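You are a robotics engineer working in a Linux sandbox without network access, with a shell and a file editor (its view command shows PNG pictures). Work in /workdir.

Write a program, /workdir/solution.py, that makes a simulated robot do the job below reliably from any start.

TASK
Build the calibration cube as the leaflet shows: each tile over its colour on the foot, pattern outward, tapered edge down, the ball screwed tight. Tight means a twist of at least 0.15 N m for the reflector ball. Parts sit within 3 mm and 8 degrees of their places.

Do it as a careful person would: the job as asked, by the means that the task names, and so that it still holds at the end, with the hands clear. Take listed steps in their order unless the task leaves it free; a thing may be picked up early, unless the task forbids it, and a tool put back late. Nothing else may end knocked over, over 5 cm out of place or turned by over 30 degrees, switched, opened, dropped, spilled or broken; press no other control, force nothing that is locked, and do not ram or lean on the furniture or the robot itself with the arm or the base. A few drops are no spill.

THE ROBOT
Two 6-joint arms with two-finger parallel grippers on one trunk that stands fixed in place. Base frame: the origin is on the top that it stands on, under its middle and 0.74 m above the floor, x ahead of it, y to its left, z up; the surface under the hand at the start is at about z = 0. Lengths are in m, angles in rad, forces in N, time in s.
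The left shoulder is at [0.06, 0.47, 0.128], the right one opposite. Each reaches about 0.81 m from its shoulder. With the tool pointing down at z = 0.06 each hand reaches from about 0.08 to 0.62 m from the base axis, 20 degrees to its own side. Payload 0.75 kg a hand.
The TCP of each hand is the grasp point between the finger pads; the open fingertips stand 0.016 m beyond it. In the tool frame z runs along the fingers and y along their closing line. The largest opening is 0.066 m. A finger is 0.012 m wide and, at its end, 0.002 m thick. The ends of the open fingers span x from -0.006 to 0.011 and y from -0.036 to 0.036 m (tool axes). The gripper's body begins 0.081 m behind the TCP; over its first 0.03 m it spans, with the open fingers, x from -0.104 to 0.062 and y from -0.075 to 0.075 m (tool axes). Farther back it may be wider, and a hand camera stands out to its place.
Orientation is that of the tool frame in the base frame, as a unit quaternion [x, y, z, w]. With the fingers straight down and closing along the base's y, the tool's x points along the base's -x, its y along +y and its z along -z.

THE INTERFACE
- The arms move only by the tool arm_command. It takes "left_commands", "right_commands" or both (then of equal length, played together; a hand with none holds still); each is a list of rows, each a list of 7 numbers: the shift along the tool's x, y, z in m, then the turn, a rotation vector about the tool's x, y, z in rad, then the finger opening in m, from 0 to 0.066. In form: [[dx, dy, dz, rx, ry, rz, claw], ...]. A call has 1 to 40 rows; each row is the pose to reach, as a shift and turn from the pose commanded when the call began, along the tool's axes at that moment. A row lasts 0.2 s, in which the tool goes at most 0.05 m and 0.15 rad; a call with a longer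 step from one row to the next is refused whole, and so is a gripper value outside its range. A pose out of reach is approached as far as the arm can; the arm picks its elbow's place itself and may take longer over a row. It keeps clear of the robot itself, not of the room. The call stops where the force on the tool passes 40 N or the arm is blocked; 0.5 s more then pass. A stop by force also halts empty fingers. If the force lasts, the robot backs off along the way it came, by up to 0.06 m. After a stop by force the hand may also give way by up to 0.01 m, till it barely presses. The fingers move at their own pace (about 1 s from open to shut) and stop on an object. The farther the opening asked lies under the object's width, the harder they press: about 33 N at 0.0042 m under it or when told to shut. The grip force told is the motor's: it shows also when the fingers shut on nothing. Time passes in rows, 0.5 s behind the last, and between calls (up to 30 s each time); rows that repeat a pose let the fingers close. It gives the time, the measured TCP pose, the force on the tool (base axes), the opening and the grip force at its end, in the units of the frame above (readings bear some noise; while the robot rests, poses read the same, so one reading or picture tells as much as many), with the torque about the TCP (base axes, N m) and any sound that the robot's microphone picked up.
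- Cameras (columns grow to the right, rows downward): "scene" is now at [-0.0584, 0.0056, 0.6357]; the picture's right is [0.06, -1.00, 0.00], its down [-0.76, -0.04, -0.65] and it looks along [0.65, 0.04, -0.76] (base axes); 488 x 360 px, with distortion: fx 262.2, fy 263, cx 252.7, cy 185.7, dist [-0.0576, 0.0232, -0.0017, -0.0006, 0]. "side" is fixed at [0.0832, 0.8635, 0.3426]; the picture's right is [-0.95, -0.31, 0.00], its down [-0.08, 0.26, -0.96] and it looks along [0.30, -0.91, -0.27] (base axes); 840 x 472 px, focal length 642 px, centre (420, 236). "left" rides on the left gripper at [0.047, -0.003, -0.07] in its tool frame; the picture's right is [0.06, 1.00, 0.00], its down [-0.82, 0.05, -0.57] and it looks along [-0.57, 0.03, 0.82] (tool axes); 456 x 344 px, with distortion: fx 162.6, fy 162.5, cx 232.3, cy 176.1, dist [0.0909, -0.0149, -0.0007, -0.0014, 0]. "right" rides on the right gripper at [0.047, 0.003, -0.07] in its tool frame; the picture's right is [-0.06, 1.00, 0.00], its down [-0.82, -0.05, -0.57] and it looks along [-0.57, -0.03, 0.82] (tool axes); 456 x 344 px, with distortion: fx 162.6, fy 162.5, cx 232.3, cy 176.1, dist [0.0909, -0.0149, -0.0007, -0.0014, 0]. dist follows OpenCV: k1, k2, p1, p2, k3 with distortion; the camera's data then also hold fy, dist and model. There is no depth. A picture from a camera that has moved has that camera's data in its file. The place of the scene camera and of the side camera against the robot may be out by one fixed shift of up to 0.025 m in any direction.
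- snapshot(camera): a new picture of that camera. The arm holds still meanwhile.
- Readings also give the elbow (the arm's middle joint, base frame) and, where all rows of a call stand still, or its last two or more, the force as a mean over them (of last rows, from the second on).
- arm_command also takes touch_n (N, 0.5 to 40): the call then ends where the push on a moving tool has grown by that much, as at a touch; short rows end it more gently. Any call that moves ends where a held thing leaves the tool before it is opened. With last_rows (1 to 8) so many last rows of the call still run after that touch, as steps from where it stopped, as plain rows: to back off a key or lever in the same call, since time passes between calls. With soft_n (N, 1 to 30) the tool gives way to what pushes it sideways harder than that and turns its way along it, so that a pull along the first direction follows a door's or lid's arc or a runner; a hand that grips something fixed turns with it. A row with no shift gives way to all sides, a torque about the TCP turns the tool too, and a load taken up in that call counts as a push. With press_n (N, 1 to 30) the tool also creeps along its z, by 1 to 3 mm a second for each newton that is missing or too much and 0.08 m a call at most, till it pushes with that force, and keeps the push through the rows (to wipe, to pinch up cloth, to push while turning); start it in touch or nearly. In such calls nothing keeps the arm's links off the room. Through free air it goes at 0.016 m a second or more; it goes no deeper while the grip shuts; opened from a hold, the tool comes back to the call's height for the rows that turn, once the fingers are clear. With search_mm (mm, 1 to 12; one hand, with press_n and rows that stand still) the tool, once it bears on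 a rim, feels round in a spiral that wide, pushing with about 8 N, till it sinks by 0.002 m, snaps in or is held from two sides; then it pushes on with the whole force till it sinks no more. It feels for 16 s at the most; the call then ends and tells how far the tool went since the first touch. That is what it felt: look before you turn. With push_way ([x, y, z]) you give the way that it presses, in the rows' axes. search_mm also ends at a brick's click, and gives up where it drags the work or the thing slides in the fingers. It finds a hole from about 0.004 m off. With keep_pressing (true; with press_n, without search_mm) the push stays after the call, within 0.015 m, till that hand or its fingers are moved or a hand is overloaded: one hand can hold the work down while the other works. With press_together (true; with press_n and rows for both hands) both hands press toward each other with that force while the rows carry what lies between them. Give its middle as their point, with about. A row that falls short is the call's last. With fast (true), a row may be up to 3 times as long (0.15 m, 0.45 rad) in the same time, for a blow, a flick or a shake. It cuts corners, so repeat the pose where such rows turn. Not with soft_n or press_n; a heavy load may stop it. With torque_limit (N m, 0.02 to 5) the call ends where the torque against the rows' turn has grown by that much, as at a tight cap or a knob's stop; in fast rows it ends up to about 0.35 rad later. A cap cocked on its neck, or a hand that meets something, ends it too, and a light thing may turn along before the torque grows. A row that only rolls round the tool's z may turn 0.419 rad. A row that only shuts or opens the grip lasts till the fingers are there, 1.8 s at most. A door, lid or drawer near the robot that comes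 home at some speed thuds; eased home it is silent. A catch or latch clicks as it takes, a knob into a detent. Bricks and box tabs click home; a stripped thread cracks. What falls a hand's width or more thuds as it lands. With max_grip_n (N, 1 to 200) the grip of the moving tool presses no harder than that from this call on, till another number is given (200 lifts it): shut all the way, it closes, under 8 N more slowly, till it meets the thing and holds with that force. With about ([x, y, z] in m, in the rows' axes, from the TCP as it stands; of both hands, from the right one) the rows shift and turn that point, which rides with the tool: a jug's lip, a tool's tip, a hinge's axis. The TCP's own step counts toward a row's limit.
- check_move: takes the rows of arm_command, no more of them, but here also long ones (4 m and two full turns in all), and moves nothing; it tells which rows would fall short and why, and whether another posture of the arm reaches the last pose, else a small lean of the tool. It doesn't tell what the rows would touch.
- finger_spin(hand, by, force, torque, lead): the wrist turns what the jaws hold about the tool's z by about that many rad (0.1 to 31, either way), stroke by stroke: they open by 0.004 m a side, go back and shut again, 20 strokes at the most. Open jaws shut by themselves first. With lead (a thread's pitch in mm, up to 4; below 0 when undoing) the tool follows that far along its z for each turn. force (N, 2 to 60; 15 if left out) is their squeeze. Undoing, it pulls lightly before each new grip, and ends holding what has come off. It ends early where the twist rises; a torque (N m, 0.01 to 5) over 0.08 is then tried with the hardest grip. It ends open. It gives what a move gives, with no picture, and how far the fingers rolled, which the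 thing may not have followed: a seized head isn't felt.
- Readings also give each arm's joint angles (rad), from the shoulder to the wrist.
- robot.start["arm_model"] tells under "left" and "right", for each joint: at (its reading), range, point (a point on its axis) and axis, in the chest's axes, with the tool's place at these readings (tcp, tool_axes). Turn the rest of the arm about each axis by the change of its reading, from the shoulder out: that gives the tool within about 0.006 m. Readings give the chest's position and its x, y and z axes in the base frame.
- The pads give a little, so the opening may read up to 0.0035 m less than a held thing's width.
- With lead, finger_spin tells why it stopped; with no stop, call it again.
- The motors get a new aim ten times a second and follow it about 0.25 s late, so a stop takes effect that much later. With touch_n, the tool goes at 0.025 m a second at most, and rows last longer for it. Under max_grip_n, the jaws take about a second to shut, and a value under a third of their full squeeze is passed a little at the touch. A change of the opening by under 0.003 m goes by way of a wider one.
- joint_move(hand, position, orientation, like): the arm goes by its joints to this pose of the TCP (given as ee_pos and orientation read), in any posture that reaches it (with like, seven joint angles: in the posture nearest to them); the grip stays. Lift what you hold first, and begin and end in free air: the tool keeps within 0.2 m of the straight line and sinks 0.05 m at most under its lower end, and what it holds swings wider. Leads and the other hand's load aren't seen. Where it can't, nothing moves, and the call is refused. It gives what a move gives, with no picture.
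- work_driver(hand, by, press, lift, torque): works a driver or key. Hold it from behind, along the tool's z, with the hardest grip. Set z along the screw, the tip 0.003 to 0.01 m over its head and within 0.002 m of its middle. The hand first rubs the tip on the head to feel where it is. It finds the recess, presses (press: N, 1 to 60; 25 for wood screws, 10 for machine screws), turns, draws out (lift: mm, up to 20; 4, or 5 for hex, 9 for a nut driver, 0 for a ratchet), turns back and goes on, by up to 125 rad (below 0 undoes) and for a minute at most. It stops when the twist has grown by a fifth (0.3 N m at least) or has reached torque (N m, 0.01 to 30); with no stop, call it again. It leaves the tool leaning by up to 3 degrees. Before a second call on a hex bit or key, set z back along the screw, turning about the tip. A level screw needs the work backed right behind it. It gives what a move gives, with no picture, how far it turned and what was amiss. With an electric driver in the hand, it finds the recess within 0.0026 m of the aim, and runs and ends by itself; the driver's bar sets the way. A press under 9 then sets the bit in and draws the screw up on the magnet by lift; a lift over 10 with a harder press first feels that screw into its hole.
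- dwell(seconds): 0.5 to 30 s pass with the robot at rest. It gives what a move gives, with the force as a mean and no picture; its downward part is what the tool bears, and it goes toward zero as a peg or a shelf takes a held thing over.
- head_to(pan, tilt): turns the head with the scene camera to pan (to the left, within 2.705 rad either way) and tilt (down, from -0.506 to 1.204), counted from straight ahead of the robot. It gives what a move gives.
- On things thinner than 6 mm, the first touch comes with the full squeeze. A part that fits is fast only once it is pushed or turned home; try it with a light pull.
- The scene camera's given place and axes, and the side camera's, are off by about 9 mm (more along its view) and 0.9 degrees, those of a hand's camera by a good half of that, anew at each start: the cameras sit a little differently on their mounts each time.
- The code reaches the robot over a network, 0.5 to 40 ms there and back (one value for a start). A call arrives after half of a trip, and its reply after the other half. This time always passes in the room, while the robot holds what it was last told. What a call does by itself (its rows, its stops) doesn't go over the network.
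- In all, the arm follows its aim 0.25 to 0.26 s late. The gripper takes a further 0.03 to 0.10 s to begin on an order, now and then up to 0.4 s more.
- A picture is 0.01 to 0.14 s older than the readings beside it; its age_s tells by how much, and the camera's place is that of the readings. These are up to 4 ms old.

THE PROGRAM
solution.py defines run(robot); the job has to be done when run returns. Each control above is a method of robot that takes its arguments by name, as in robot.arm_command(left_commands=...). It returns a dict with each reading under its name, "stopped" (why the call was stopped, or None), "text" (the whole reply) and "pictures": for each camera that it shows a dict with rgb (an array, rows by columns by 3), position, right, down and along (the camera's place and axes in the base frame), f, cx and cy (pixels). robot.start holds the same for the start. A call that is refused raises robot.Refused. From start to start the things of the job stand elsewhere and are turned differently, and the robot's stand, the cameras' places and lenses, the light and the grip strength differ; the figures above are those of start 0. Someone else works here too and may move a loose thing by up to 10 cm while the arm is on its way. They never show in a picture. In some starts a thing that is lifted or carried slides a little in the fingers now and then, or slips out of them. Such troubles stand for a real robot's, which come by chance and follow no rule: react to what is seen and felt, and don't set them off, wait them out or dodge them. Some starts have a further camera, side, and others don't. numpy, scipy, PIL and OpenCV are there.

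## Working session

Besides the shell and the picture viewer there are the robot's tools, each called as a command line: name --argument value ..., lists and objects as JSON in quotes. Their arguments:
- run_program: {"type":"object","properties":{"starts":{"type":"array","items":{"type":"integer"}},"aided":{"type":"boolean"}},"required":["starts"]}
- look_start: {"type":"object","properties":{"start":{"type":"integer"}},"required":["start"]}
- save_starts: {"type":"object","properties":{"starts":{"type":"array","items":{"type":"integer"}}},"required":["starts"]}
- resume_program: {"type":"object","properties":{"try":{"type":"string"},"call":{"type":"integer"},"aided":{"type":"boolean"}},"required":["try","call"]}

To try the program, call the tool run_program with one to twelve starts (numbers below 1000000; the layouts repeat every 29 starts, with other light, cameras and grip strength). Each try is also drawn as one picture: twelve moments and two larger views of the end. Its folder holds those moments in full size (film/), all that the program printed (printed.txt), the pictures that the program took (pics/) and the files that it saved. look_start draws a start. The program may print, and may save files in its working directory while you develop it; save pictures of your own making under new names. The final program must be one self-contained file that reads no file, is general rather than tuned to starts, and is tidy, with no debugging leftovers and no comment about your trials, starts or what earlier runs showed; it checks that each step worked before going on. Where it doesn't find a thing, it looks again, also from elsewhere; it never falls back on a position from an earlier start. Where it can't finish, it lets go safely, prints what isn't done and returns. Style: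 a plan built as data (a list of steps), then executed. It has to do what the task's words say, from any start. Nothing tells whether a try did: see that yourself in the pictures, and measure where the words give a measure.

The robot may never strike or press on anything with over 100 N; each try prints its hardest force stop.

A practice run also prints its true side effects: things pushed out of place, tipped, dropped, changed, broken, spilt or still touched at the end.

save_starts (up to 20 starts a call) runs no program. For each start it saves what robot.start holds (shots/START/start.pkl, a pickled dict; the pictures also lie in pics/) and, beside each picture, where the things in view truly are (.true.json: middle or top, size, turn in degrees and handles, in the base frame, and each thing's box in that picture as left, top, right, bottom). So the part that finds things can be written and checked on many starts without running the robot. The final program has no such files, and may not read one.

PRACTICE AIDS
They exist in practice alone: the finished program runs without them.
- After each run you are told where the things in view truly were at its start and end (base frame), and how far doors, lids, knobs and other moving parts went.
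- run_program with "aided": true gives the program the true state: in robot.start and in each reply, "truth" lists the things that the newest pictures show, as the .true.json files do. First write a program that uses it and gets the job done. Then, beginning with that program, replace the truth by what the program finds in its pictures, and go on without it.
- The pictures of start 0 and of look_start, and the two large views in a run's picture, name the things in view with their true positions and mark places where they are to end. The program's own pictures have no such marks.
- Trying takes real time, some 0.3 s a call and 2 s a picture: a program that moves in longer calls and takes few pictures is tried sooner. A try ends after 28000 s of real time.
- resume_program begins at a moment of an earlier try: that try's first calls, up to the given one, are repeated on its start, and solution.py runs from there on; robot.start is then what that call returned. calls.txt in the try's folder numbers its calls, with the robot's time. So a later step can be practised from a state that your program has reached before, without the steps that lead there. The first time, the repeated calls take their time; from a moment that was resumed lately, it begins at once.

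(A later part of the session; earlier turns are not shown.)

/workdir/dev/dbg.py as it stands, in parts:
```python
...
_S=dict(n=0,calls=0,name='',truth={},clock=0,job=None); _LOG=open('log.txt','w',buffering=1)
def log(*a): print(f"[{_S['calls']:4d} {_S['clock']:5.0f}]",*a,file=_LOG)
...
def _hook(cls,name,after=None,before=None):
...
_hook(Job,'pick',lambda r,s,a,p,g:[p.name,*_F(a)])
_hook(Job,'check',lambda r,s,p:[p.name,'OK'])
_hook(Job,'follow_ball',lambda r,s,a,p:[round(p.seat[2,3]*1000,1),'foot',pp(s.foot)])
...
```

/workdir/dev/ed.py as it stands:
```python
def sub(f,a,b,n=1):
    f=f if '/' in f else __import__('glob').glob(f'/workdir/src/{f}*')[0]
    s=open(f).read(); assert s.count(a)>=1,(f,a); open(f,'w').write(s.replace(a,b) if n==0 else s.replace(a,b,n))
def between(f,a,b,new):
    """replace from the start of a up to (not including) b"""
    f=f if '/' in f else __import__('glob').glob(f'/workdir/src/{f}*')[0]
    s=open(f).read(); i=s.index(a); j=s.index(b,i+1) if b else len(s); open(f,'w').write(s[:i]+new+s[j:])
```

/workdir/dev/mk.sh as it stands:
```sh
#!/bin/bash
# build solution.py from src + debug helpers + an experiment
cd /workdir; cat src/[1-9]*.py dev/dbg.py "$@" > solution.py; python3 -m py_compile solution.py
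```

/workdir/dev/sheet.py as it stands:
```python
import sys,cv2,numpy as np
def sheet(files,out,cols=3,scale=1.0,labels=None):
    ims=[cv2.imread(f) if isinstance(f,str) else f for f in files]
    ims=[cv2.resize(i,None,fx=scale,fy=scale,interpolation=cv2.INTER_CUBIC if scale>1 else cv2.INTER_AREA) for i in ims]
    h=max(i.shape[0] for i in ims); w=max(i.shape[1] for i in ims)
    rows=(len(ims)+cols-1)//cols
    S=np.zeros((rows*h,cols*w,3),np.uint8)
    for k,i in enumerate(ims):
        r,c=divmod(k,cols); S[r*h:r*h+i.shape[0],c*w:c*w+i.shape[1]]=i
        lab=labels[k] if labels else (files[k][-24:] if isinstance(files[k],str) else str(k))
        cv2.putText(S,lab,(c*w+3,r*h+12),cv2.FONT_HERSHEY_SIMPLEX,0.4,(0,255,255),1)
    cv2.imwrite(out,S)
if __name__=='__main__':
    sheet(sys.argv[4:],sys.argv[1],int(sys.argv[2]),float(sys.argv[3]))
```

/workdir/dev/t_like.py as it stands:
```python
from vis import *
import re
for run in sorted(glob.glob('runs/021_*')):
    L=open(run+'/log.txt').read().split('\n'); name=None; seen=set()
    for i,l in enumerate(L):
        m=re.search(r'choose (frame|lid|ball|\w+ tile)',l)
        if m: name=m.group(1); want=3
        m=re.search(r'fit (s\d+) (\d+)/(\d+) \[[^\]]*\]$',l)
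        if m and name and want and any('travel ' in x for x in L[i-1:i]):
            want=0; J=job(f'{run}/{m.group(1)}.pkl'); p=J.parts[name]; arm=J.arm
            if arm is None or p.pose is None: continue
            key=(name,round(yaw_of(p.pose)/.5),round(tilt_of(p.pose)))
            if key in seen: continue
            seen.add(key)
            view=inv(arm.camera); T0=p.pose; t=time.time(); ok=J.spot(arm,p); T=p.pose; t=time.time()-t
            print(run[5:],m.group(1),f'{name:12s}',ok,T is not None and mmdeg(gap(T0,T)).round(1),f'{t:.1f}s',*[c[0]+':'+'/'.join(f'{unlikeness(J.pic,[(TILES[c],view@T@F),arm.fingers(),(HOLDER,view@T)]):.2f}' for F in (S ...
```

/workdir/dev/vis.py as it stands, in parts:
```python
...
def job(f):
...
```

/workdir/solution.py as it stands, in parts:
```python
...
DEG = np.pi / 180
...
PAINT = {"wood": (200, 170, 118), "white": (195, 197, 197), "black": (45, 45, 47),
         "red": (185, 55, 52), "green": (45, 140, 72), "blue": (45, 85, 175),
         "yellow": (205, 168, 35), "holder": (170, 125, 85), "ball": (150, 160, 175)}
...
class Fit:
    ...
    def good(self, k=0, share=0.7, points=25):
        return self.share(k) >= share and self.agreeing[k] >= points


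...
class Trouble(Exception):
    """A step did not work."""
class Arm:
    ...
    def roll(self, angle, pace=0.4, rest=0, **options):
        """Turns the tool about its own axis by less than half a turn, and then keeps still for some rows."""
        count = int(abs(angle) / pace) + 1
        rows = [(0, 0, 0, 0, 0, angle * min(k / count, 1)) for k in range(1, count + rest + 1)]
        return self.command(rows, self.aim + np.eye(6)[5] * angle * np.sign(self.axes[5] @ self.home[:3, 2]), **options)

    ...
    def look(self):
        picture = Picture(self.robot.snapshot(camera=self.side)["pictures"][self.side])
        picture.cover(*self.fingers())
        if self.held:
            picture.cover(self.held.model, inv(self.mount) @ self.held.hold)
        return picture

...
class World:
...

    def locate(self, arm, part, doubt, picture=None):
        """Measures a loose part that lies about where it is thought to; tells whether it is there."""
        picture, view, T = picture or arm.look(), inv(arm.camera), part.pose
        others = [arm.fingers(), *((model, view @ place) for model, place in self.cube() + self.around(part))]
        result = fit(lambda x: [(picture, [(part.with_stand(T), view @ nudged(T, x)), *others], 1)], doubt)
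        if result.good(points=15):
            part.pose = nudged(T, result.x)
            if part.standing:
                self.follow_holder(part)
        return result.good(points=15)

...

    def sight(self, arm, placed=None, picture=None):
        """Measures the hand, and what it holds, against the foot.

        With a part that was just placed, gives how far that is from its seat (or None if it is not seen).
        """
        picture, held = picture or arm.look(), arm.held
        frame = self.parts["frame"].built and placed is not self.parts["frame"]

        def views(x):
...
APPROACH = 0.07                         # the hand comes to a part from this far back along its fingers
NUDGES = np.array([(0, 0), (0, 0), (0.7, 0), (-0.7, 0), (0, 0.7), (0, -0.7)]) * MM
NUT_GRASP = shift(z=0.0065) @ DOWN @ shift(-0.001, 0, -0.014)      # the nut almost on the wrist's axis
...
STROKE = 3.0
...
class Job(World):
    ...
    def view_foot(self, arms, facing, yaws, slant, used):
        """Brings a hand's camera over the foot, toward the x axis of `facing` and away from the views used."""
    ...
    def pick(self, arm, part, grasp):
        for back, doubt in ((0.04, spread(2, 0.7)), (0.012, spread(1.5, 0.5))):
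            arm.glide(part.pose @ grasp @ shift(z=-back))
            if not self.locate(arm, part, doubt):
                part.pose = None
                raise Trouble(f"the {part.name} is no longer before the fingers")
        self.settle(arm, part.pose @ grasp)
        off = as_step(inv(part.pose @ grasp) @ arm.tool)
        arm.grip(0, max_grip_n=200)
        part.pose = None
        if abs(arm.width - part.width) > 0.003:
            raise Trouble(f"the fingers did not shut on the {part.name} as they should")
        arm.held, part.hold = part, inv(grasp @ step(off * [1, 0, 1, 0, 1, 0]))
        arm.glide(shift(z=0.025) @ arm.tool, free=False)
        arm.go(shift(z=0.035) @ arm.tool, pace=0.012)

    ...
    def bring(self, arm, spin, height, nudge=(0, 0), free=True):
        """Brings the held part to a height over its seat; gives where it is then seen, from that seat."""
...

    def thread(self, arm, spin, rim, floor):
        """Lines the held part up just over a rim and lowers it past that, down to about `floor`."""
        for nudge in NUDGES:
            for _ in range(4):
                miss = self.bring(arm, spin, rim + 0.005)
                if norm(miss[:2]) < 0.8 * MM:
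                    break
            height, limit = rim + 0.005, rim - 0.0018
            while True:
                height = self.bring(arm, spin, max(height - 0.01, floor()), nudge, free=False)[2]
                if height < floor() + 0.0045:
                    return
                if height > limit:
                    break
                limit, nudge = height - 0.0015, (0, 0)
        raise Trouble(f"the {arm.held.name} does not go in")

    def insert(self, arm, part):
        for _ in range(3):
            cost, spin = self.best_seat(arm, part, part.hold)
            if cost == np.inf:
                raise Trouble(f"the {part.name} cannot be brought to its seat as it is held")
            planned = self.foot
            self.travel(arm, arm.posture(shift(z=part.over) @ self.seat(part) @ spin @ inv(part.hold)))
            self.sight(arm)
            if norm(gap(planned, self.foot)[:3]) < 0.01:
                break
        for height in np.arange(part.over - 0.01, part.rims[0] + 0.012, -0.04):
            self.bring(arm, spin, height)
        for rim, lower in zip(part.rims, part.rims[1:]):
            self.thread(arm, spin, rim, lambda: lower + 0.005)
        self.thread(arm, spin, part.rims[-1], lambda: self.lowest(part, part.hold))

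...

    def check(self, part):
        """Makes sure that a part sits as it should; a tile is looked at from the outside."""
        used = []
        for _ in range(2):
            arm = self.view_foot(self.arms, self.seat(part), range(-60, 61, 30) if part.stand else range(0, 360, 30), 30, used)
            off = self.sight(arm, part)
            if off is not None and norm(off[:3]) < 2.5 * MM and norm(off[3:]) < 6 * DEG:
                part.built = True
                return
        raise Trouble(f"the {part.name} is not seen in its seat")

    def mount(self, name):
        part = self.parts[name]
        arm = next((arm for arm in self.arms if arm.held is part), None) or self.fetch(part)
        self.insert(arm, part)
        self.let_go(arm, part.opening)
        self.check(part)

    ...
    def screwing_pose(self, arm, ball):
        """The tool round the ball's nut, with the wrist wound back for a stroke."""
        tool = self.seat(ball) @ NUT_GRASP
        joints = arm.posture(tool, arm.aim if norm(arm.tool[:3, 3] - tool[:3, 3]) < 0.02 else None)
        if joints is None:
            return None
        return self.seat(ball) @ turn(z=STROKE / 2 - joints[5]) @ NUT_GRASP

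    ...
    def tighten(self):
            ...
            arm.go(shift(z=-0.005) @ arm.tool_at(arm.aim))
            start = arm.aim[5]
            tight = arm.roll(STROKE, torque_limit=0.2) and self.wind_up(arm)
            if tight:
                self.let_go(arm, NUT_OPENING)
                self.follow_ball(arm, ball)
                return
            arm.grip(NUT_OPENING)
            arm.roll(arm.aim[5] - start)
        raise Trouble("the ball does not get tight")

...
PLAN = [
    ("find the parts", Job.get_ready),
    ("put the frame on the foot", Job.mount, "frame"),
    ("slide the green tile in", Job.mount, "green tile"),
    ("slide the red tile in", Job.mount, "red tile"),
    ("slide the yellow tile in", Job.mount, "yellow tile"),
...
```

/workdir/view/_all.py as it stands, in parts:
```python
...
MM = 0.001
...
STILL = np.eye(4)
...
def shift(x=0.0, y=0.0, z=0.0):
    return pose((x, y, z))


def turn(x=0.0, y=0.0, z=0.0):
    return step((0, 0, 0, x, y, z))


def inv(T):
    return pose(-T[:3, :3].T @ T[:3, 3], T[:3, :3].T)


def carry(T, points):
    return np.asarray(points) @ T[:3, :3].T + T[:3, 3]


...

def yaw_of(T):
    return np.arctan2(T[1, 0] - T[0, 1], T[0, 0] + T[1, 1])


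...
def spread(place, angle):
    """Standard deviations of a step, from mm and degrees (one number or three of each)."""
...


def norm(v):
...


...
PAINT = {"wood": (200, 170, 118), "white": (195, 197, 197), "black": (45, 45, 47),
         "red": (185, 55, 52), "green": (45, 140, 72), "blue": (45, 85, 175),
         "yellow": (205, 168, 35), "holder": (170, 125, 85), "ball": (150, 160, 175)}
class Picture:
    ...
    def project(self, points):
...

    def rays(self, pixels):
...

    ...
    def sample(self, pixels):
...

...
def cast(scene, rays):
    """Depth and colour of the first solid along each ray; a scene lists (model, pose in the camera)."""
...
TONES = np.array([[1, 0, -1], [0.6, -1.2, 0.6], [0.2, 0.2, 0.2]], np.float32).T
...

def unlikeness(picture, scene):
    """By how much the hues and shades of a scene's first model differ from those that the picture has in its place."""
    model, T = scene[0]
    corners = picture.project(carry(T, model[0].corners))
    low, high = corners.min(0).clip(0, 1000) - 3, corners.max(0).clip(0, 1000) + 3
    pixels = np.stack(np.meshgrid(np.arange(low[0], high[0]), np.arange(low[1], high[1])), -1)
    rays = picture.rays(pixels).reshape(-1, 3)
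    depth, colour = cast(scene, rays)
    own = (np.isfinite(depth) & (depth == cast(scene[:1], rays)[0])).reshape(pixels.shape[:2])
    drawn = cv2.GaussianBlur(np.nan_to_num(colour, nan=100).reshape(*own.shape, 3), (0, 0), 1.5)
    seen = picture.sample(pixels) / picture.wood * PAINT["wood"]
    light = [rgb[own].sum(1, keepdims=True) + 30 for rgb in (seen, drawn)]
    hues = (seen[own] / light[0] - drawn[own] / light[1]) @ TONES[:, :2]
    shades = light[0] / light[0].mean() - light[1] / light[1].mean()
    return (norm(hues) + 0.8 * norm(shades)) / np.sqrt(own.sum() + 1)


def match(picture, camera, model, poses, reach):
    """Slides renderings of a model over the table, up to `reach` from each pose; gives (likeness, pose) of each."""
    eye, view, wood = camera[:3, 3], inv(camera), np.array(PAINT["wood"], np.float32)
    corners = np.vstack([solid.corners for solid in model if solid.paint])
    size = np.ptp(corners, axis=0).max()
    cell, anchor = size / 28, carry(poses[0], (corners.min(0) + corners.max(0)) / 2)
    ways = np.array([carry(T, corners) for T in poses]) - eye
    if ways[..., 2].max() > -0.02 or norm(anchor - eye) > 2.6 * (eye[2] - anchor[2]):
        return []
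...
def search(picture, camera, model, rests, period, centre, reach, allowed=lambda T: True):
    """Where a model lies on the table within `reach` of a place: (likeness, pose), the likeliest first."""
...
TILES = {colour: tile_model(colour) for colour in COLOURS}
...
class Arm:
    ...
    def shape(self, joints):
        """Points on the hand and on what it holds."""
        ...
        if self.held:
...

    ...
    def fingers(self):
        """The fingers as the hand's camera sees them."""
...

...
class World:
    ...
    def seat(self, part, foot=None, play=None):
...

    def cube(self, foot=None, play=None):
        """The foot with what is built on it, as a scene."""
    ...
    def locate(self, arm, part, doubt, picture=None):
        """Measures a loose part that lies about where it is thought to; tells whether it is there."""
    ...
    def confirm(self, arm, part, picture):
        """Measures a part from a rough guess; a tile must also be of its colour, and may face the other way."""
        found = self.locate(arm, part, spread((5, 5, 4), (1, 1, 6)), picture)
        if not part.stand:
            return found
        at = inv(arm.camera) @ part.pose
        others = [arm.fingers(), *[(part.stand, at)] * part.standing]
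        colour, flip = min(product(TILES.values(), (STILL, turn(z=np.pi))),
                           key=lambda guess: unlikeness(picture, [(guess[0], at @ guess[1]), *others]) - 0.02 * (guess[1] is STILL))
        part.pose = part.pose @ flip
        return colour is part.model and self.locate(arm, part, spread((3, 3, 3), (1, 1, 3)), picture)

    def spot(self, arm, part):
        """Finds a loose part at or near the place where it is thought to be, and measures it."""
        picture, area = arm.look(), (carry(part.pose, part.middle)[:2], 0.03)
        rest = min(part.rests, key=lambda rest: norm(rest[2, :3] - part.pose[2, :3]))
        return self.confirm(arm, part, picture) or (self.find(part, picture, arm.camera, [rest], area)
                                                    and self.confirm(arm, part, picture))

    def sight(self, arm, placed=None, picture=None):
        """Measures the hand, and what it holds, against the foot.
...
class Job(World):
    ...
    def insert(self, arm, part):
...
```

```bash
cd /workdir; python3 - <<'E'
import sys; sys.path.insert(0,'dev')
from ed import *
between('25','def unlikeness(','def match(','''def unlikeness(picture, scenes, corners):
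    """By how much the hues and shades of each scene differ from the picture's, within the outline of some points."""
    ring = cv2.convexHull(picture.project(corners).clip(0, 1000).astype(np.int32))
    left, top, width, height = cv2.boundingRect(ring)
    pixels = np.stack(np.meshgrid(np.arange(left - 3, left + width + 3), np.arange(top - 3, top + height + 3)), -1)
    inside = cv2.fillConvexPoly(np.zeros(pixels.shape[:2], np.uint8), ring - pixels[0, 0].astype(np.int32), 1) > 0

    def features(rgb):
        light = rgb[inside].sum(1, keepdims=True) + 30
        return np.c_[rgb[inside] / light @ TONES[:, :2], 0.5 * light / light.mean()]

    seen = features(picture.sample(pixels) / picture.wood * PAINT["wood"])
    drawn = (np.nan_to_num(cast(scene, picture.rays(pixels).reshape(-1, 3))[1], nan=100) for scene in scenes)
    return np.array([norm(features(cv2.GaussianBlur(colour.reshape(*inside.shape, 3), (0, 0), 1.5)) - seen)
                     for colour in drawn]) / np.sqrt(inside.sum())


''')
between('60','''        at = inv(arm.camera) @ part.pose
''','''    def spot(''','''        at = inv(arm.camera) @ part.pose
        edge_on = abs(inv(at)[0, 3]) < 0.2 * norm(at[:3, 3])
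        guesses = list(product(TILES.values(), [STILL] if edge_on else [STILL, REVERSED]))
        others = [arm.fingers(), *[(part.stand, at)] * part.standing]
        errors = unlikeness(picture, [[(model, at @ flip), *others] for model, flip in guesses], carry(at, part.model[0].corners))
        model, flip = guesses[np.argmin(errors * [1 if flip is STILL else 1.1 for _, flip in guesses])]
        part.pose = part.pose @ flip
        return model is part.model and self.locate(arm, part, spread((3, 3, 3), (1, 1, 3)), picture)

''')
sub('10',"def yaw_of(T):","REVERSED = turn(z=np.pi)\n\n\ndef yaw_of(T):")
E
cat > dev/t_seat.py <<'E'
from vis import *
import re
H=np.array([-12,-8,-4,-2,0,2,4,8,12,20,28])*MM
for run in sorted(glob.glob('runs/022_*')):
    L=open(run+'/log.txt').read().split('\n'); name=None; seen=set()
    for i,l in enumerate(L):
        m=re.search(r'===== \d slide the (\w+ tile)',l)
        if m: name=m.group(1)
        if '===== 6' in l: name=None
        m=re.search(r'fit (s\d+) \d+/\d+ \d+/\d+ \d+/',l)
        if m and name and 'travel ' in L[i-1]:
            J=job(f'{run}/{m.group(1)}.pkl'); p=J.parts[name]; arm=J.arm
            if arm.held: continue
            J.sight(arm,picture=J.pic); view=inv(arm.camera); at=view@J.seat(p); cube=[arm.fingers(),*J.cube(view@J.foot)]
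            t=time.time(); c=p.model[0].corners
            e=unlikeness(J.pic,[[(p.model,at@shift(z=h)),*cube] for h in H]+[[(p.model,at@REVERSED),*cube],cube],carry(at,np.r_[c,c+[0,0,.012]]))
            print(run[5:],m.group(1),f'{name:12s}',(e[:-2]*100).round().astype(int),'rev/absent',(e[-2:]*100).round(),'best',H[e[:-2].argmin()]*1000,f'{time.time()-t:.1f}s')
E
python3 dev/t_seat.py; sed -i "s#runs/021_\*#runs/02[12]_*#; s#\*\[c\[0\].*#*([] if not p.stand or T is None else [unlikeness(J.pic,[[(TILES[c],view@T@F),arm.fingers(),(HOLDER,view@T)] for c in COLOURS for F in (STILL,REVERSED)],carry(view@T,p.model[0].corners)).round(2)]))#" dev/t_like.py; python3 dev/t_like.py | grep tile | cut -c1-160
```

```text
022_start3 s050 green tile   [27 25 22 19 19 23 28 32 34 34 37] rev/absent [31. 26.] best 0.0 0.4s
022_start3 s060 red tile     [29 27 22 18 17 22 27 32 34 36 38] rev/absent [32. 31.] best 0.0 0.6s
022_start3 s077 yellow tile  [23 19 15 13 12 12 13 17 21 25 28] rev/absent [20. 30.] best 2.0 0.4s
022_start3 s090 blue tile    [30 28 26 25 24 22 22 24 28 30 26] rev/absent [26. 36.] best 4.0 0.3s
022_start3 s091 blue tile    [25 23 20 19 18 18 19 23 27 32 29] rev/absent [23. 29.] best 0.0 0.2s
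022_start5 s034 green tile   [31 28 26 23 23 27 31 34 35 38 37] rev/absent [35. 33.] best -2.0 0.3s
022_start5 s045 red tile     [33 31 27 22 21 27 32 37 40 40 43] rev/absent [36. 35.] best 0.0 0.4s
022_start5 s058 yellow tile  [23 22 18 17 17 19 21 25 27 29 28] rev/absent [26. 28.] best -2.0 0.2s
022_start5 s059 yellow tile  [36 33 29 24 22 26 30 35 39 43 42] rev/absent [33. 40.] best 0.0 0.5s
022_start5 s069 blue tile    [35 33 30 28 27 28 28 31 34 36 32] rev/absent [38. 37.] best 0.0 0.2s
022_start5 s070 blue tile    [20 18 16 16 16 17 18 21 24 28 30] rev/absent [26. 27.] best -2.0 0.4s
022_start6 s029 green tile   [30 28 26 23 22 26 31 36 37 37 39] rev/absent [33. 28.] best 0.0 0.3s
022_start6 s039 red tile     [29 27 23 19 18 22 26 31 34 37 37] rev/absent [31. 32.] best 0.0 0.3s
022_start6 s049 yellow tile  [39 37 32 27 26 30 34 38 42 47 46] rev/absent [35. 43.] best 0.0 0.5s
022_start6 s069 blue tile    [33 31 27 25 23 23 24 27 32 34 30] rev/absent [34. 36.] best 2.0 0.3s
022_start6 s070 blue tile    [31 29 25 23 22 22 24 27 31 35 32] rev/absent [33. 31.] best 0.0 0.3s
022_start7 s034 green tile   [29 27 25 22 21 25 29 34 35 37 36] rev/absent [32. 29.] best 0.0 0.3s
022_start7 s043 red tile     [31 29 25 20 17 23 28 33 36 37 39] rev/absent [35. 35.] best 0.0 0.4s
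022_start7 s052 yellow tile  [36 33 29 24 22 24 29 35 39 43 42] rev/absent [33. 39.] best 0.0 0.3s
022_start7 s061 blue tile    [35 33 31 29 28 28 29 30 33 35 31] rev/absent [37. 37.] best 2.0 0.2s
022_start7 s062 blue tile    [27 25 21 19 17 18 19 22 26 30 29] rev/absent [29. 30.] best 0.0 0.3s
021_start1 s027 green tile   True [-0.4  1.2 -2.1 -0.2 -0.6  1.5] 0.1s [0.37 0.47 0.28 0.34 0.42 0.49 0.16 0.27]
021_start1 s037 red tile     True [-0.7 -2.1  0.8 -0.7 -0.4  0.3] 0.1s [0.55 0.63 0.24 0.3  0.13 0.27 0.5  0.55]
021_start1 s047 yellow tile  True [-2.2 -1.4 -1.2  0.1  0.  -0.6] 0.2s [0.7  0.59 0.12 0.24 0.31 0.34 0.5  0.45]
021_start1 s050 yellow tile  True [  -0.9   -0.4    0.1    0.3   -0.6 -180. ] 0.1s [0.55 0.62 0.12 0.21 0.28 0.36 0.39 0.44]
021_start2 s019 green tile   True [-0.3 -0.5 -0.6 -0.1 -0.1 -3.2] 0.1s [0.36 0.48 0.28 0.34 0.41 0.49 0.17 0.29]
021_start2 s030 red tile     True [ 2.2 -0.6  0.2 -0.5 -0.1  0.4] 0.1s [0.54 0.62 0.24 0.31 0.14 0.28 0.49 0.55]
021_start2 s041 yellow tile  True [ 0.2 -2.3  0.7  0.2  0.3 -0.8] 0.1s [0.69 0.58 0.12 0.23 0.31 0.33 0.49 0.44]
021_start2 s044 yellow tile  True [ -0.5  -0.9  -1.3  -0.2  -0.3 179.9] 0.1s [0.53 0.63 0.17 0.26 0.28 0.37 0.4  0.47]
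021_start4 s030 green tile   True [ 0.9  0.1  1.6 -0.   0.2 -1.1] 0.1s [0.39 0.49 0.31 0.37 0.45 0.53 0.19 0.3 ]
021_start4 s043 red tile     True [ 0.9  0.4  2.4 -0.3  0.6  2.4] 0.1s [0.56 0.65 0.28 0.33 0.19 0.3  0.51 0.57]
021_start4 s057 yellow tile  True [ 4.6 -1.2  3.2  0.5  0.1 -1.4] 0.1s [0.69 0.59 0.13 0.22 0.33 0.34 0.48 0.44]
021_start6 s021 green tile   True [ 2.4  0.4 -1.1 -0.   0.1  2.2] 0.1s [0.38 0.52 0.28 0.34 0.39 0.46 0.22 0.34]
021_start6 s030 red tile     True [ 2.5  0.7 -0.6 -0.1  0.3 -0. ] 0.2s [0.48 0.6  0.25 0.33 0.18 0.31 0.43 0.51]
021_start6 s046 yellow tile  True [-2.5 -1.  -3.5 -0.5 -0.6  0.4] 0.2s [0.75 0.59 0.14 0.33 0.3  0.38 0.53 0.48]
021_start6 s058 blue tile    True [-1.5 -2.3 -1.7  0.1  0.  -1.2] 0.2s [0.24 0.25 0.54 0.4  0.55 0.4  0.36 0.31]
022_start3 s041 green tile   True [-0.6 -1.6 -2.4 -0.3 -0.2 -1.9] 0.1s [0.37 0.47 0.28 0.35 0.42 0.5  0.16 0.29]
022_start3 s051 red tile     True [ 1.   2.2  1.2 -0.1  0.   0. ] 0.1s [0.57 0.62 0.24 0.27 0.13 0.2  0.51 0.55]
022_start3 s061 yellow tile  True [-0.2 -0.4 -0.4  0.3 -0.2 -0.1] 0.1s [0.7  0.59 0.11 0.23 0.31 0.34 0.49 0.45]
022_start3 s078 blue tile    True [-1.1  0.2  1.  -0.  -0.1  0.7] 0.1s [0.25 0.2  0.52 0.48 0.55 0.51 0.37 0.34]
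022_start3 s079 blue tile    True [ 0.8  0.2  1.1 -0.1 -0.1 -0.3] 0.1s [0.2  0.25 0.48 0.51 0.5  0.54 0.33 0.36]
022_start5 s025 green tile   True [-1.4 -1.  -0.3 -0.5  0.   0.5] 0.1s [0.38 0.48 0.31 0.38 0.45 0.54 0.17 0.29]
022_start5 s035 red tile     True [ 3.   2.1  3.2 -0.5 -0.   0.2] 0.1s [0.55 0.63 0.26 0.33 0.16 0.3  0.5  0.56]
022_start5 s046 yellow tile  True [ 1.3 -4.  -2.7  0.2 -0.2 -0.2] 0.2s [0.73 0.6  0.15 0.28 0.33 0.37 0.52 0.47]
022_start5 s060 blue tile    True [-2.5  0.4 -0.7 -0.  -0.1 -0. ] 0.1s [0.14 0.21 0.53 0.56 0.54 0.59 0.34 0.37]
022_start6 s020 green tile   True [ 1.5 -0.1 -1.3 -0.  -0.   2. ] 0.2s [0.38 0.52 0.28 0.34 0.39 0.47 0.22 0.34]
022_start6 s030 red tile     True [ 2.8  0.3 -0.8 -0.1  0.1  0.4] 0.3s [0.49 0.61 0.26 0.33 0.19 0.31 0.44 0.52]
022_start6 s040 yellow tile  True [-2.9  0.2 -0.1  0.1 -0.5  0.9] 0.2s [0.75 0.6  0.15 0.34 0.31 0.4  0.53 0.49]
022_start6 s050 blue tile    True [-0.2 -1.2 -1.2  0.1  0.   1. ] 0.2s [0.24 0.25 0.54 0.4  0.55 0.41 0.36 0.32]
022_start7 s026 green tile   True [ 0.8 -2.2 -1.1 -0.6 -0.2  0.3] 0.1s [0.36 0.47 0.29 0.36 0.43 0.51 0.16 0.28]
022_start7 s035 red tile     True [ 4.1  1.3  0.3 -0.4 -0.7  0.3] 0.2s [0.52 0.62 0.26 0.34 0.15 0.32 0.48 0.55]
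022_start7 s044 yellow tile  True [ 1.3  1.3 -0.2  0.2 -0.   0.7] 0.1s [0.73 0.6  0.14 0.28 0.32 0.37 0.52 0.47]
022_start7 s053 blue tile    True [-2.3 -0.7 -0.7  0.  -0.1  0. ] 0.1s [0.14 0.22 0.52 0.56 0.54 0.58 0.35 0.38]
```

```bash
cd /workdir; python3 - <<'E'
import sys; sys.path.insert(0,'dev')
from ed import *
sub('20','"green": (45, 140, 72), "blue": (45, 85, 175)','"green": (55, 138, 74), "blue": (56, 88, 168)')
sub('60','''        if result.good(points=15):
            part.pose''','''        if result.good(0, share, 15):
            part.pose''')
sub('60','return result.good(points=15)','return result.good(0, share, 15)')
sub('60','def locate(self, arm, part, doubt, picture=None):','def locate(self, arm, part, doubt, picture=None, share=0.7):')
sub('70','if not self.locate(arm, part, doubt):','if not self.locate(arm, part, doubt, share=0.5):')
sub('60','''    def sight(self''','''    def standing_out(self, arm, tile, picture):
        """How far a tile stands out of the frame, or None if it is not in its grooves."""
        view, heights = inv(arm.camera), np.arange(5) * 0.008
        at, corners = view @ self.seat(tile), tile.model[0].corners
        rest = [arm.fingers(), *(thing for thing in self.cube(view @ self.foot) if thing[0] is not tile.model)]
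        scenes = [*([(tile.model, at @ shift(z=height)), *rest] for height in heights), rest]
        return [*heights, None][unlikeness(picture, scenes, carry(at, np.r_[corners, corners + [0, 0, 0.012]])).argmin()]

    def sight(self''')
between('70','''    def thread(self''','''    def insert(self''','''    def thread(self, arm, spin, rim, floor):
        """Lines the held part up just over a rim and lowers it past that, down to about `floor`.

        Where it comes to rest on the way, it is slid toward its seat's middle under a light push.
        """
        for offset in NUDGES:
            for _ in range(3):
                miss = self.bring(arm, spin, rim + 0.005, offset)
                if norm(miss[:2] - offset) < 0.8 * MM:
                    break
            height, nudge, stalls = min(miss[2], rim + 0.003), offset, 0
            while stalls < 5:
                miss = self.bring(arm, spin, max(height - 0.007, floor()), nudge, free=False)
                if miss[2] < floor() + 0.0045:
                    return
                if miss[2] > height - 0.0015 or abs(miss[2] - rim) < 0.0012:
                    nudge, stalls = nudge + offset - miss[:2], stalls + 1
                height = min(miss[2], height)
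        raise Trouble(f"the {arm.held.name} does not go in")

''')
sub('70',"NUDGES = np.array([(0, 0), (0, 0), (0.7, 0), (-0.7, 0), (0, 0.7), (0, -0.7)]) * MM","NUDGES = np.array([(0, 0), (0.6, 0), (-0.3, 0.5), (-0.3, -0.5)]) * MM")
between('70','''    def check(self''','''    def mount(self''','''    def check(self, part):
        """Makes sure that a part sits as it should; a tile is looked at from the outside."""
        used = []
        for _ in range(2):
            arm = self.view_foot(self.arms, self.seat(part), range(-60, 61, 30) if part.stand else range(0, 360, 30), 30, used)
            if part.stand:
                picture, part.built = arm.look(), True
                self.sight(arm, picture=picture)
                part.built = self.standing_out(arm, part, picture) == 0
            else:
                off = self.sight(arm, part)
                part.built = off is not None and norm(off[:3]) < 2.5 * MM and norm(off[3:]) < 6 * DEG
            if part.built:
                return
        raise Trouble(f"the {part.name} is not seen in its seat")

''')
sub('70',"turn(z=STROKE / 2 - joints[5])","turn(z=joints[5] + STROKE / 2)")
sub('70',"arm.roll(arm.aim[5] - start)","arm.roll(start - arm.aim[5])")
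sub('dev/dbg.py',"_hook(Job,'check',","_hook(Job,'standing_out',lambda r,s,*a:[r])\n_hook(Job,'check',")
E
python3 dev/t_seat.py | grep "blue\|green"; python3 dev/t_like.py | grep "blue\|start4.*green" | cut -c1-160; ls runs/022_start5/step*; cat > dev/resume.sh <<'E'
#!/bin/bash
# dev/resume.sh RUN STEP [extra.py]: builds solution.py to resume from the first time that step began
cd /workdir; f=$(ls runs/$1/step$2_*.pkl | sort -t_ -k3 -n | head -1); [ -n "$PK" ] && f=$PK
python3 - "$f" $2 <<'P' > view/_res.py
import sys,base64
print(f"\nimport base64 as _b\n_d=_pk.loads(_b.b64decode({base64.b64encode(open(sys.argv[1],'rb').read())!r}))\nRESUME=_d['state']; _S['calls']=_d['calls']; PLAN[:]=PLAN[{sys.argv[2]}:]")
P
dev/mk.sh view/_res.py "${@:3}"; echo $f
E
chmod +x dev/resume.sh; dev/resume.sh 022_start5 8
```

```text
022_start3 s050 green tile   [26 24 21 18 18 22 27 31 32 34 36] rev/absent [28. 26.] best 0.0 0.3s
022_start3 s090 blue tile    [30 28 26 24 23 22 21 23 26 29 26] rev/absent [24. 36.] best 4.0 0.2s
022_start3 s091 blue tile    [24 22 20 18 18 18 19 22 26 31 29] rev/absent [20. 28.] best 0.0 0.2s
022_start5 s034 green tile   [30 28 25 22 23 27 30 34 34 37 37] rev/absent [32. 33.] best -2.0 0.2s
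022_start5 s069 blue tile    [34 32 29 27 27 27 27 30 32 35 31] rev/absent [35. 37.] best 0.0 0.3s
022_start5 s070 blue tile    [18 16 14 14 15 15 16 20 23 27 29] rev/absent [23. 27.] best -2.0 0.3s
022_start6 s029 green tile   [29 27 25 23 22 25 30 34 36 36 39] rev/absent [30. 28.] best 0.0 0.3s
022_start6 s069 blue tile    [32 30 26 24 23 22 23 26 30 33 29] rev/absent [31. 36.] best 2.0 0.2s
022_start6 s070 blue tile    [29 28 24 22 21 22 23 26 30 34 32] rev/absent [31. 31.] best 0.0 0.2s
022_start7 s034 green tile   [28 26 25 22 21 24 29 33 34 36 35] rev/absent [30. 29.] best 0.0 0.3s
022_start7 s061 blue tile    [34 33 30 29 28 27 28 29 32 34 31] rev/absent [35. 37.] best 2.0 0.2s
022_start7 s062 blue tile    [25 24 20 18 17 17 18 22 25 29 29] rev/absent [26. 29.] best 0.0 0.2s
021_start4 s030 green tile   True [ 0.9  0.1  1.6 -0.1  0.2 -1.1] 0.1s [0.36 0.45 0.31 0.37 0.45 0.53 0.17 0.27]
021_start6 s058 blue tile    True [-1.5 -2.3 -1.7  0.1  0.  -1.2] 0.2s [0.21 0.24 0.54 0.4  0.55 0.4  0.33 0.3 ]
022_start3 s078 blue tile    True [-1.1  0.2  1.  -0.  -0.1  0.7] 0.1s [0.21 0.16 0.52 0.48 0.55 0.51 0.34 0.31]
022_start3 s079 blue tile    True [ 0.7  0.2  1.1 -0.1 -0.  -0.3] 0.1s [0.16 0.21 0.48 0.52 0.5  0.54 0.31 0.33]
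022_start5 s060 blue tile    True [-2.5  0.4 -0.7 -0.  -0.1 -0. ] 0.1s [0.11 0.17 0.53 0.56 0.54 0.59 0.32 0.35]
022_start6 s050 blue tile    True [-0.2 -1.2 -1.3  0.1  0.   1. ] 0.4s [0.2  0.24 0.54 0.4  0.55 0.41 0.33 0.3 ]
022_start7 s053 blue tile    True [-2.3 -0.7 -0.7  0.  -0.1  0. ] 0.1s [0.11 0.18 0.52 0.56 0.54 0.58 0.33 0.35]
runs/022_start5/step0_0.pkl
runs/022_start5/step1_20.pkl
runs/022_start5/step2_59.pkl
runs/022_start5/step3_87.pkl
runs/022_start5/step4_116.pkl
runs/022_start5/step4_122.pkl
runs/022_start5/step5_155.pkl
runs/022_start5/step6_185.pkl
runs/022_start5/step7_218.pkl
runs/022_start5/step8_243.pkl
runs/022_start5/step8_243.pkl
```

resume_program --try "022_start5" --call 243 --aided true

```text
start 5: the program ran to its end; ended at 811 s after 103 calls; force stops 0; side effects: none; picture: runs/023_start5/film.png
truly, at the start (base frame, m): cube frame middle [0.358, 0.225, 0.028], turned 140.0 degrees; red marker tile middle [0.234, -0.321, 0.031], turned -116.0 degrees; green marker tile middle [0.291, -0.203, 0.031], turned -116.0 degrees; blue marker tile middle [0.205, -0.381, 0.031], turned -116.0 degrees; yellow marker tile middle [0.262, -0.262, 0.031], turned -116.0 degrees; cube lid middle [0.146, -0.041, 0.009], turned 41.0 degrees; reflector ball middle [0.273, 0.045, 0.019], turned 21.0 degrees; target foot middle [0.338, -0.072, 0.069], turned -90.0 degrees; tile holder middle [0.248, -0.292, 0.009], turned -116.0 degrees; calibration cube leaflet middle [0.543, -0.049, 0.133], turned -88.0 degrees
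truly, at the end (base frame, m): cube frame middle [0.338, -0.072, 0.088], turned 0.0 degrees; red marker tile middle [0.313, -0.073, 0.091], turned -90.0 degrees; green marker tile middle [0.339, -0.098, 0.091], turned 0.0 degrees; blue marker tile middle [0.364, -0.073, 0.091], turned 90.0 degrees; yellow marker tile middle [0.338, -0.047, 0.091], turned 180.0 degrees; cube lid middle [0.338, -0.072, 0.122], turned -89.0 degrees; reflector ball middle [0.338, -0.072, 0.15], turned -22.0 degrees; tile holder middle [0.246, -0.291, 0.009], turned -116.0 degrees; target foot middle [0.338, -0.072, 0.069], turned -90.0 degrees; calibration cube leaflet middle [0.543, -0.049, 0.133], turned -88.0 degrees
The cube is built.
```

```bash
cd /workdir; cut -c1-150 runs/023_start5/log.txt | grep -v "fit s" | head -90; cat runs/023_start5/printed.txt; ls runs/023_start5 | grep -v "^[so][0-9]"
```

```text
[ 243     0]       TRUTH cube frame [0.338, -0.072, 0.088] yaw 0.0 tilt 0
[ 243     0]       TRUTH red marker tile [0.313, -0.073, 0.091] yaw -90.0 tilt 0
[ 243     0]       TRUTH green marker tile [0.339, -0.098, 0.091] yaw 0.0 tilt 0
[ 243     0]       TRUTH blue marker tile [0.364, -0.073, 0.091] yaw 90.0 tilt 0
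[ 243     0]       TRUTH yellow marker tile [0.338, -0.047, 0.091] yaw 180.0 tilt 0
[ 243     0]       TRUTH cube lid [0.338, -0.072, 0.122] yaw -89.0 tilt 0
[ 243     0]       TRUTH reflector ball [0.338, -0.072, 0.156] yaw 12.0 tilt 0
[ 243     0]       TRUTH calibration cube leaflet [0.543, -0.049, 0.133] yaw -88.0 tilt 0
[ 243     0]       TRUTH target foot [0.338, -0.072, 0.069] yaw -90.0 tilt 0
[ 243     0]       TRUTH tile holder [0.246, -0.291, 0.009] yaw -116.0 tilt 0
[ 243     0] ===== 8 screw the ball tight
[ 244   624]   travel right [ 53.  28.  54.   2. 101. -86.]
[ 245   624]   follow_ball 139.2 foot [349.  -73.9   0.    0.    0.    0.4]
[ 247   628]   follow_ball 138.6 foot [348.4 -73.4   0.    0.    0.    0.4]
[ 248   634]   settle [-0.6  0.  -1.   0.3  0.1 -0.2]
[ 251   638]   roll 3.0 J6 1.496 lag 7 z 159.2 F [-1.8, -3.1, 4.6] Mz 0.03 w 20.0
[ 253   641]   roll -3.0 J6 -1.491 lag -6 z 157.2 F [0.3, -1.0, 1.4] Mz 0.0 w 36.0
[ 254   641]   follow_ball 137.6 foot [348.2 -72.8   0.    0.    0.    0.5]
[ 255   646]   settle [-0.4  0.  -1.2  0.1 -0.   0.1]
[ 258   650]   roll 3.0 J6 1.497 lag 8 z 158.6 F [-1.8, -3.1, 5.3] Mz 0.02 w 20.3
[ 260   653]   roll -3.0 J6 -1.49 lag -5 z 153.9 F [-1.5, -4.1, -0.1] Mz -0.01 w 36.2
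[ 261   653]   follow_ball 137.1 foot [348.1 -72.5   0.    0.    0.    0.4]
[ 263   662]   settle [-0.  -0.1 -1.  -0.2  0.1  0.1]
[ 266   666]   roll 3.0 J6 1.496 lag 9 z 157.8 F [0.8, 0.5, 10.7] Mz 0.04 w 20.0
[ 268   669]   roll -3.0 J6 -1.491 lag -4 z 154.0 F [-2.6, -2.5, 0.0] Mz 0.01 w 36.0
[ 269   669]   follow_ball 136.6 foot [347.8 -72.2   0.    0.    0.    0.5]
[ 270   674]   settle [-0.1 -0.7 -0.9  0.1  0.   0.1]
[ 273   678]   roll 3.0 J6 1.491 lag 14 z 157.2 F [0.4, -0.9, 8.2] Mz 0.04 w 20.0
[ 275   682]   roll -3.0 J6 -1.491 lag -4 z 153.4 F [-2.9, -3.9, -1.6] Mz 0.0 w 36.0
[ 276   682]   follow_ball 136.2 foot [347.7 -71.9   0.    0.    0.    0.5]
[ 277   686]   settle [ 0.1  0.6  0.5 -0.1 -0.  -0. ]
[ 280   690]   roll 3.0 J6 1.49 lag 13 z 155.3 F [-0.5, -1.8, 5.1] Mz 0.04 w 20.0
[ 282   694]   roll -3.0 J6 -1.491 lag -5 z 153.0 F [-0.1, -0.7, 0.3] Mz -0.02 w 36.0
[ 283   694]   follow_ball 135.6 foot [347.7 -71.9   0.    0.    0.    0.5]
[ 284   699]   settle [-0.5 -0.8 -1.7  0.2 -0.1  0.1]
[ 287   703]       TRUTH reflector ball [0.338, -0.072, 0.153] yaw 60.0 tilt 0
[ 287   703]   roll 3.0 J6 1.492 lag 13 z 157.2 F [-0.8, -2.2, 6.7] Mz 0.06 w 20.3
[ 289   706]   roll -3.0 J6 -1.489 lag -6 z 152.2 F [-2.7, -2.9, -1.5] Mz 0.01 w 36.5
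[ 290   706]   follow_ball 135.2 foot [347.7 -71.7   0.    0.    0.    0.5]
[ 292   716]   settle [-0.4  0.2  0.7 -0.1 -0.1  0. ]
[ 295   720]   roll 3.0 J6 1.501 lag 3 z 154.4 F [0.9, 1.2, 5.9] Mz 0.05 w 20.0
[ 297   723]   roll -3.0 J6 -1.491 lag -5 z 153.0 F [-0.9, -0.9, 1.2] Mz 0.03 w 36.0
[ 298   723]   follow_ball 134.6 foot [347.7 -71.7   0.    0.    0.    0.4]
[ 300   733]   settle [ 0.4 -0.6 -1.8  0.1  0.2 -0.3]
[ 303   737]   roll 3.0 J6 1.49 lag 13 z 155.5 F [1.1, 2.0, 7.4] Mz 0.06 w 20.0
[ 305   740]   roll -3.0 J6 -1.491 lag -6 z 151.2 F [-4.5, -6.2, -1.7] Mz -0.01 w 36.0
[ 306   740]   follow_ball 134.3 foot [347.5 -71.5   0.    0.    0.    0.5]
[ 307   745]   settle [-0.1 -0.   0.6  0.  -0.1  0.1]
[ 310   749]   roll 3.0 J6 1.491 lag 14 z 153.4 F [0.0, -0.6, 8.5] Mz 0.05 w 20.3
[ 312   752]   roll -3.0 J6 -1.494 lag -2 z 149.4 F [-0.8, -1.0, -0.3] Mz -0.01 w 36.2
[ 313   752]   follow_ball 133.7 foot [347.4 -71.3   0.    0.    0.    0.5]
[ 314   757]   settle [ 0.1  0.7  0.2 -0.1  0.1  0.1]
[ 317   761]   roll 3.0 J6 1.497 lag 9 z 153.5 F [1.3, 0.9, 6.3] Mz 0.03 w 20.3
[ 319   764]   roll -3.0 J6 -1.491 lag -4 z 150.0 F [0.3, -0.3, 1.3] Mz 0.0 w 36.2
[ 320   764]   follow_ball 133.3 foot [347.3 -71.3   0.    0.    0.    0.5]
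[ 321   769]   settle [-0.2  0.2  1.5 -0.   0.  -0.1]
[ 324   773]   roll 3.0 J6 1.491 lag 13 z 151.7 F [2.1, 3.5, 9.3] Mz 0.07 w 20.0
[ 326   776]   roll -3.0 J6 -1.493 lag -3 z 149.0 F [-1.8, -4.0, -0.5] Mz -0.01 w 36.0
[ 327   776]   follow_ball 132.8 foot [347.2 -71.2   0.    0.    0.    0.6]
[ 328   781]   settle [ 0.2 -0.8 -1.5  0.3  0.1 -0.1]
[ 331   785]   roll 3.0 J6 1.494 lag 10 z 152.2 F [0.9, 1.6, 2.9] Mz 0.05 w 20.0
[ 333   788]   roll -3.0 J6 -1.49 lag -7 z 150.0 F [-0.6, 0.8, 1.2] Mz 0.01 w 36.0
[ 334   788]   follow_ball 132.3 foot [347.3 -71.1   0.    0.    0.    0.5]
[ 335   793]   settle [ 0.4 -0.   0.2  0.1 -0.2  0.2]
[ 338   797]       TRUTH reflector ball [0.338, -0.072, 0.15] yaw -22.0 tilt 0
[ 338   797]    !! arm_command stopped in row 8 (right hand): the torque grew by the amount asked; the commanded pose is now the measured one []
[ 338   797]   roll 3.0 J6 1.115 lag 0 z 151.8 F [-0.9, 0.8, 0.7] Mz -0.29 w 20.0
[ 340   800]   roll 0.04 J6 1.108 lag 48 z 151.7 F [1.6, 1.9, 14.7] Mz 0.07 w 20.0
[ 341   801]   roll 0.04 J6 1.116 lag 80 z 151.7 F [1.4, 1.0, 12.0] Mz 0.32 w 20.0
[ 345   807]   follow_ball 133.1 foot [347.6 -72.6   0.    0.    0.    0.4]
[ 345   807] ===== 9 take the hands away
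[ 346   811]   travel right [ 10. -16. 105.   0.  92.  10.]
[ 346   811] END cpu 8.327236303
The cube is built.
calls.txt
film
film.png
log.txt
pics
printed.txt
solution.py
step8_243.pkl
step9_345.pkl
```

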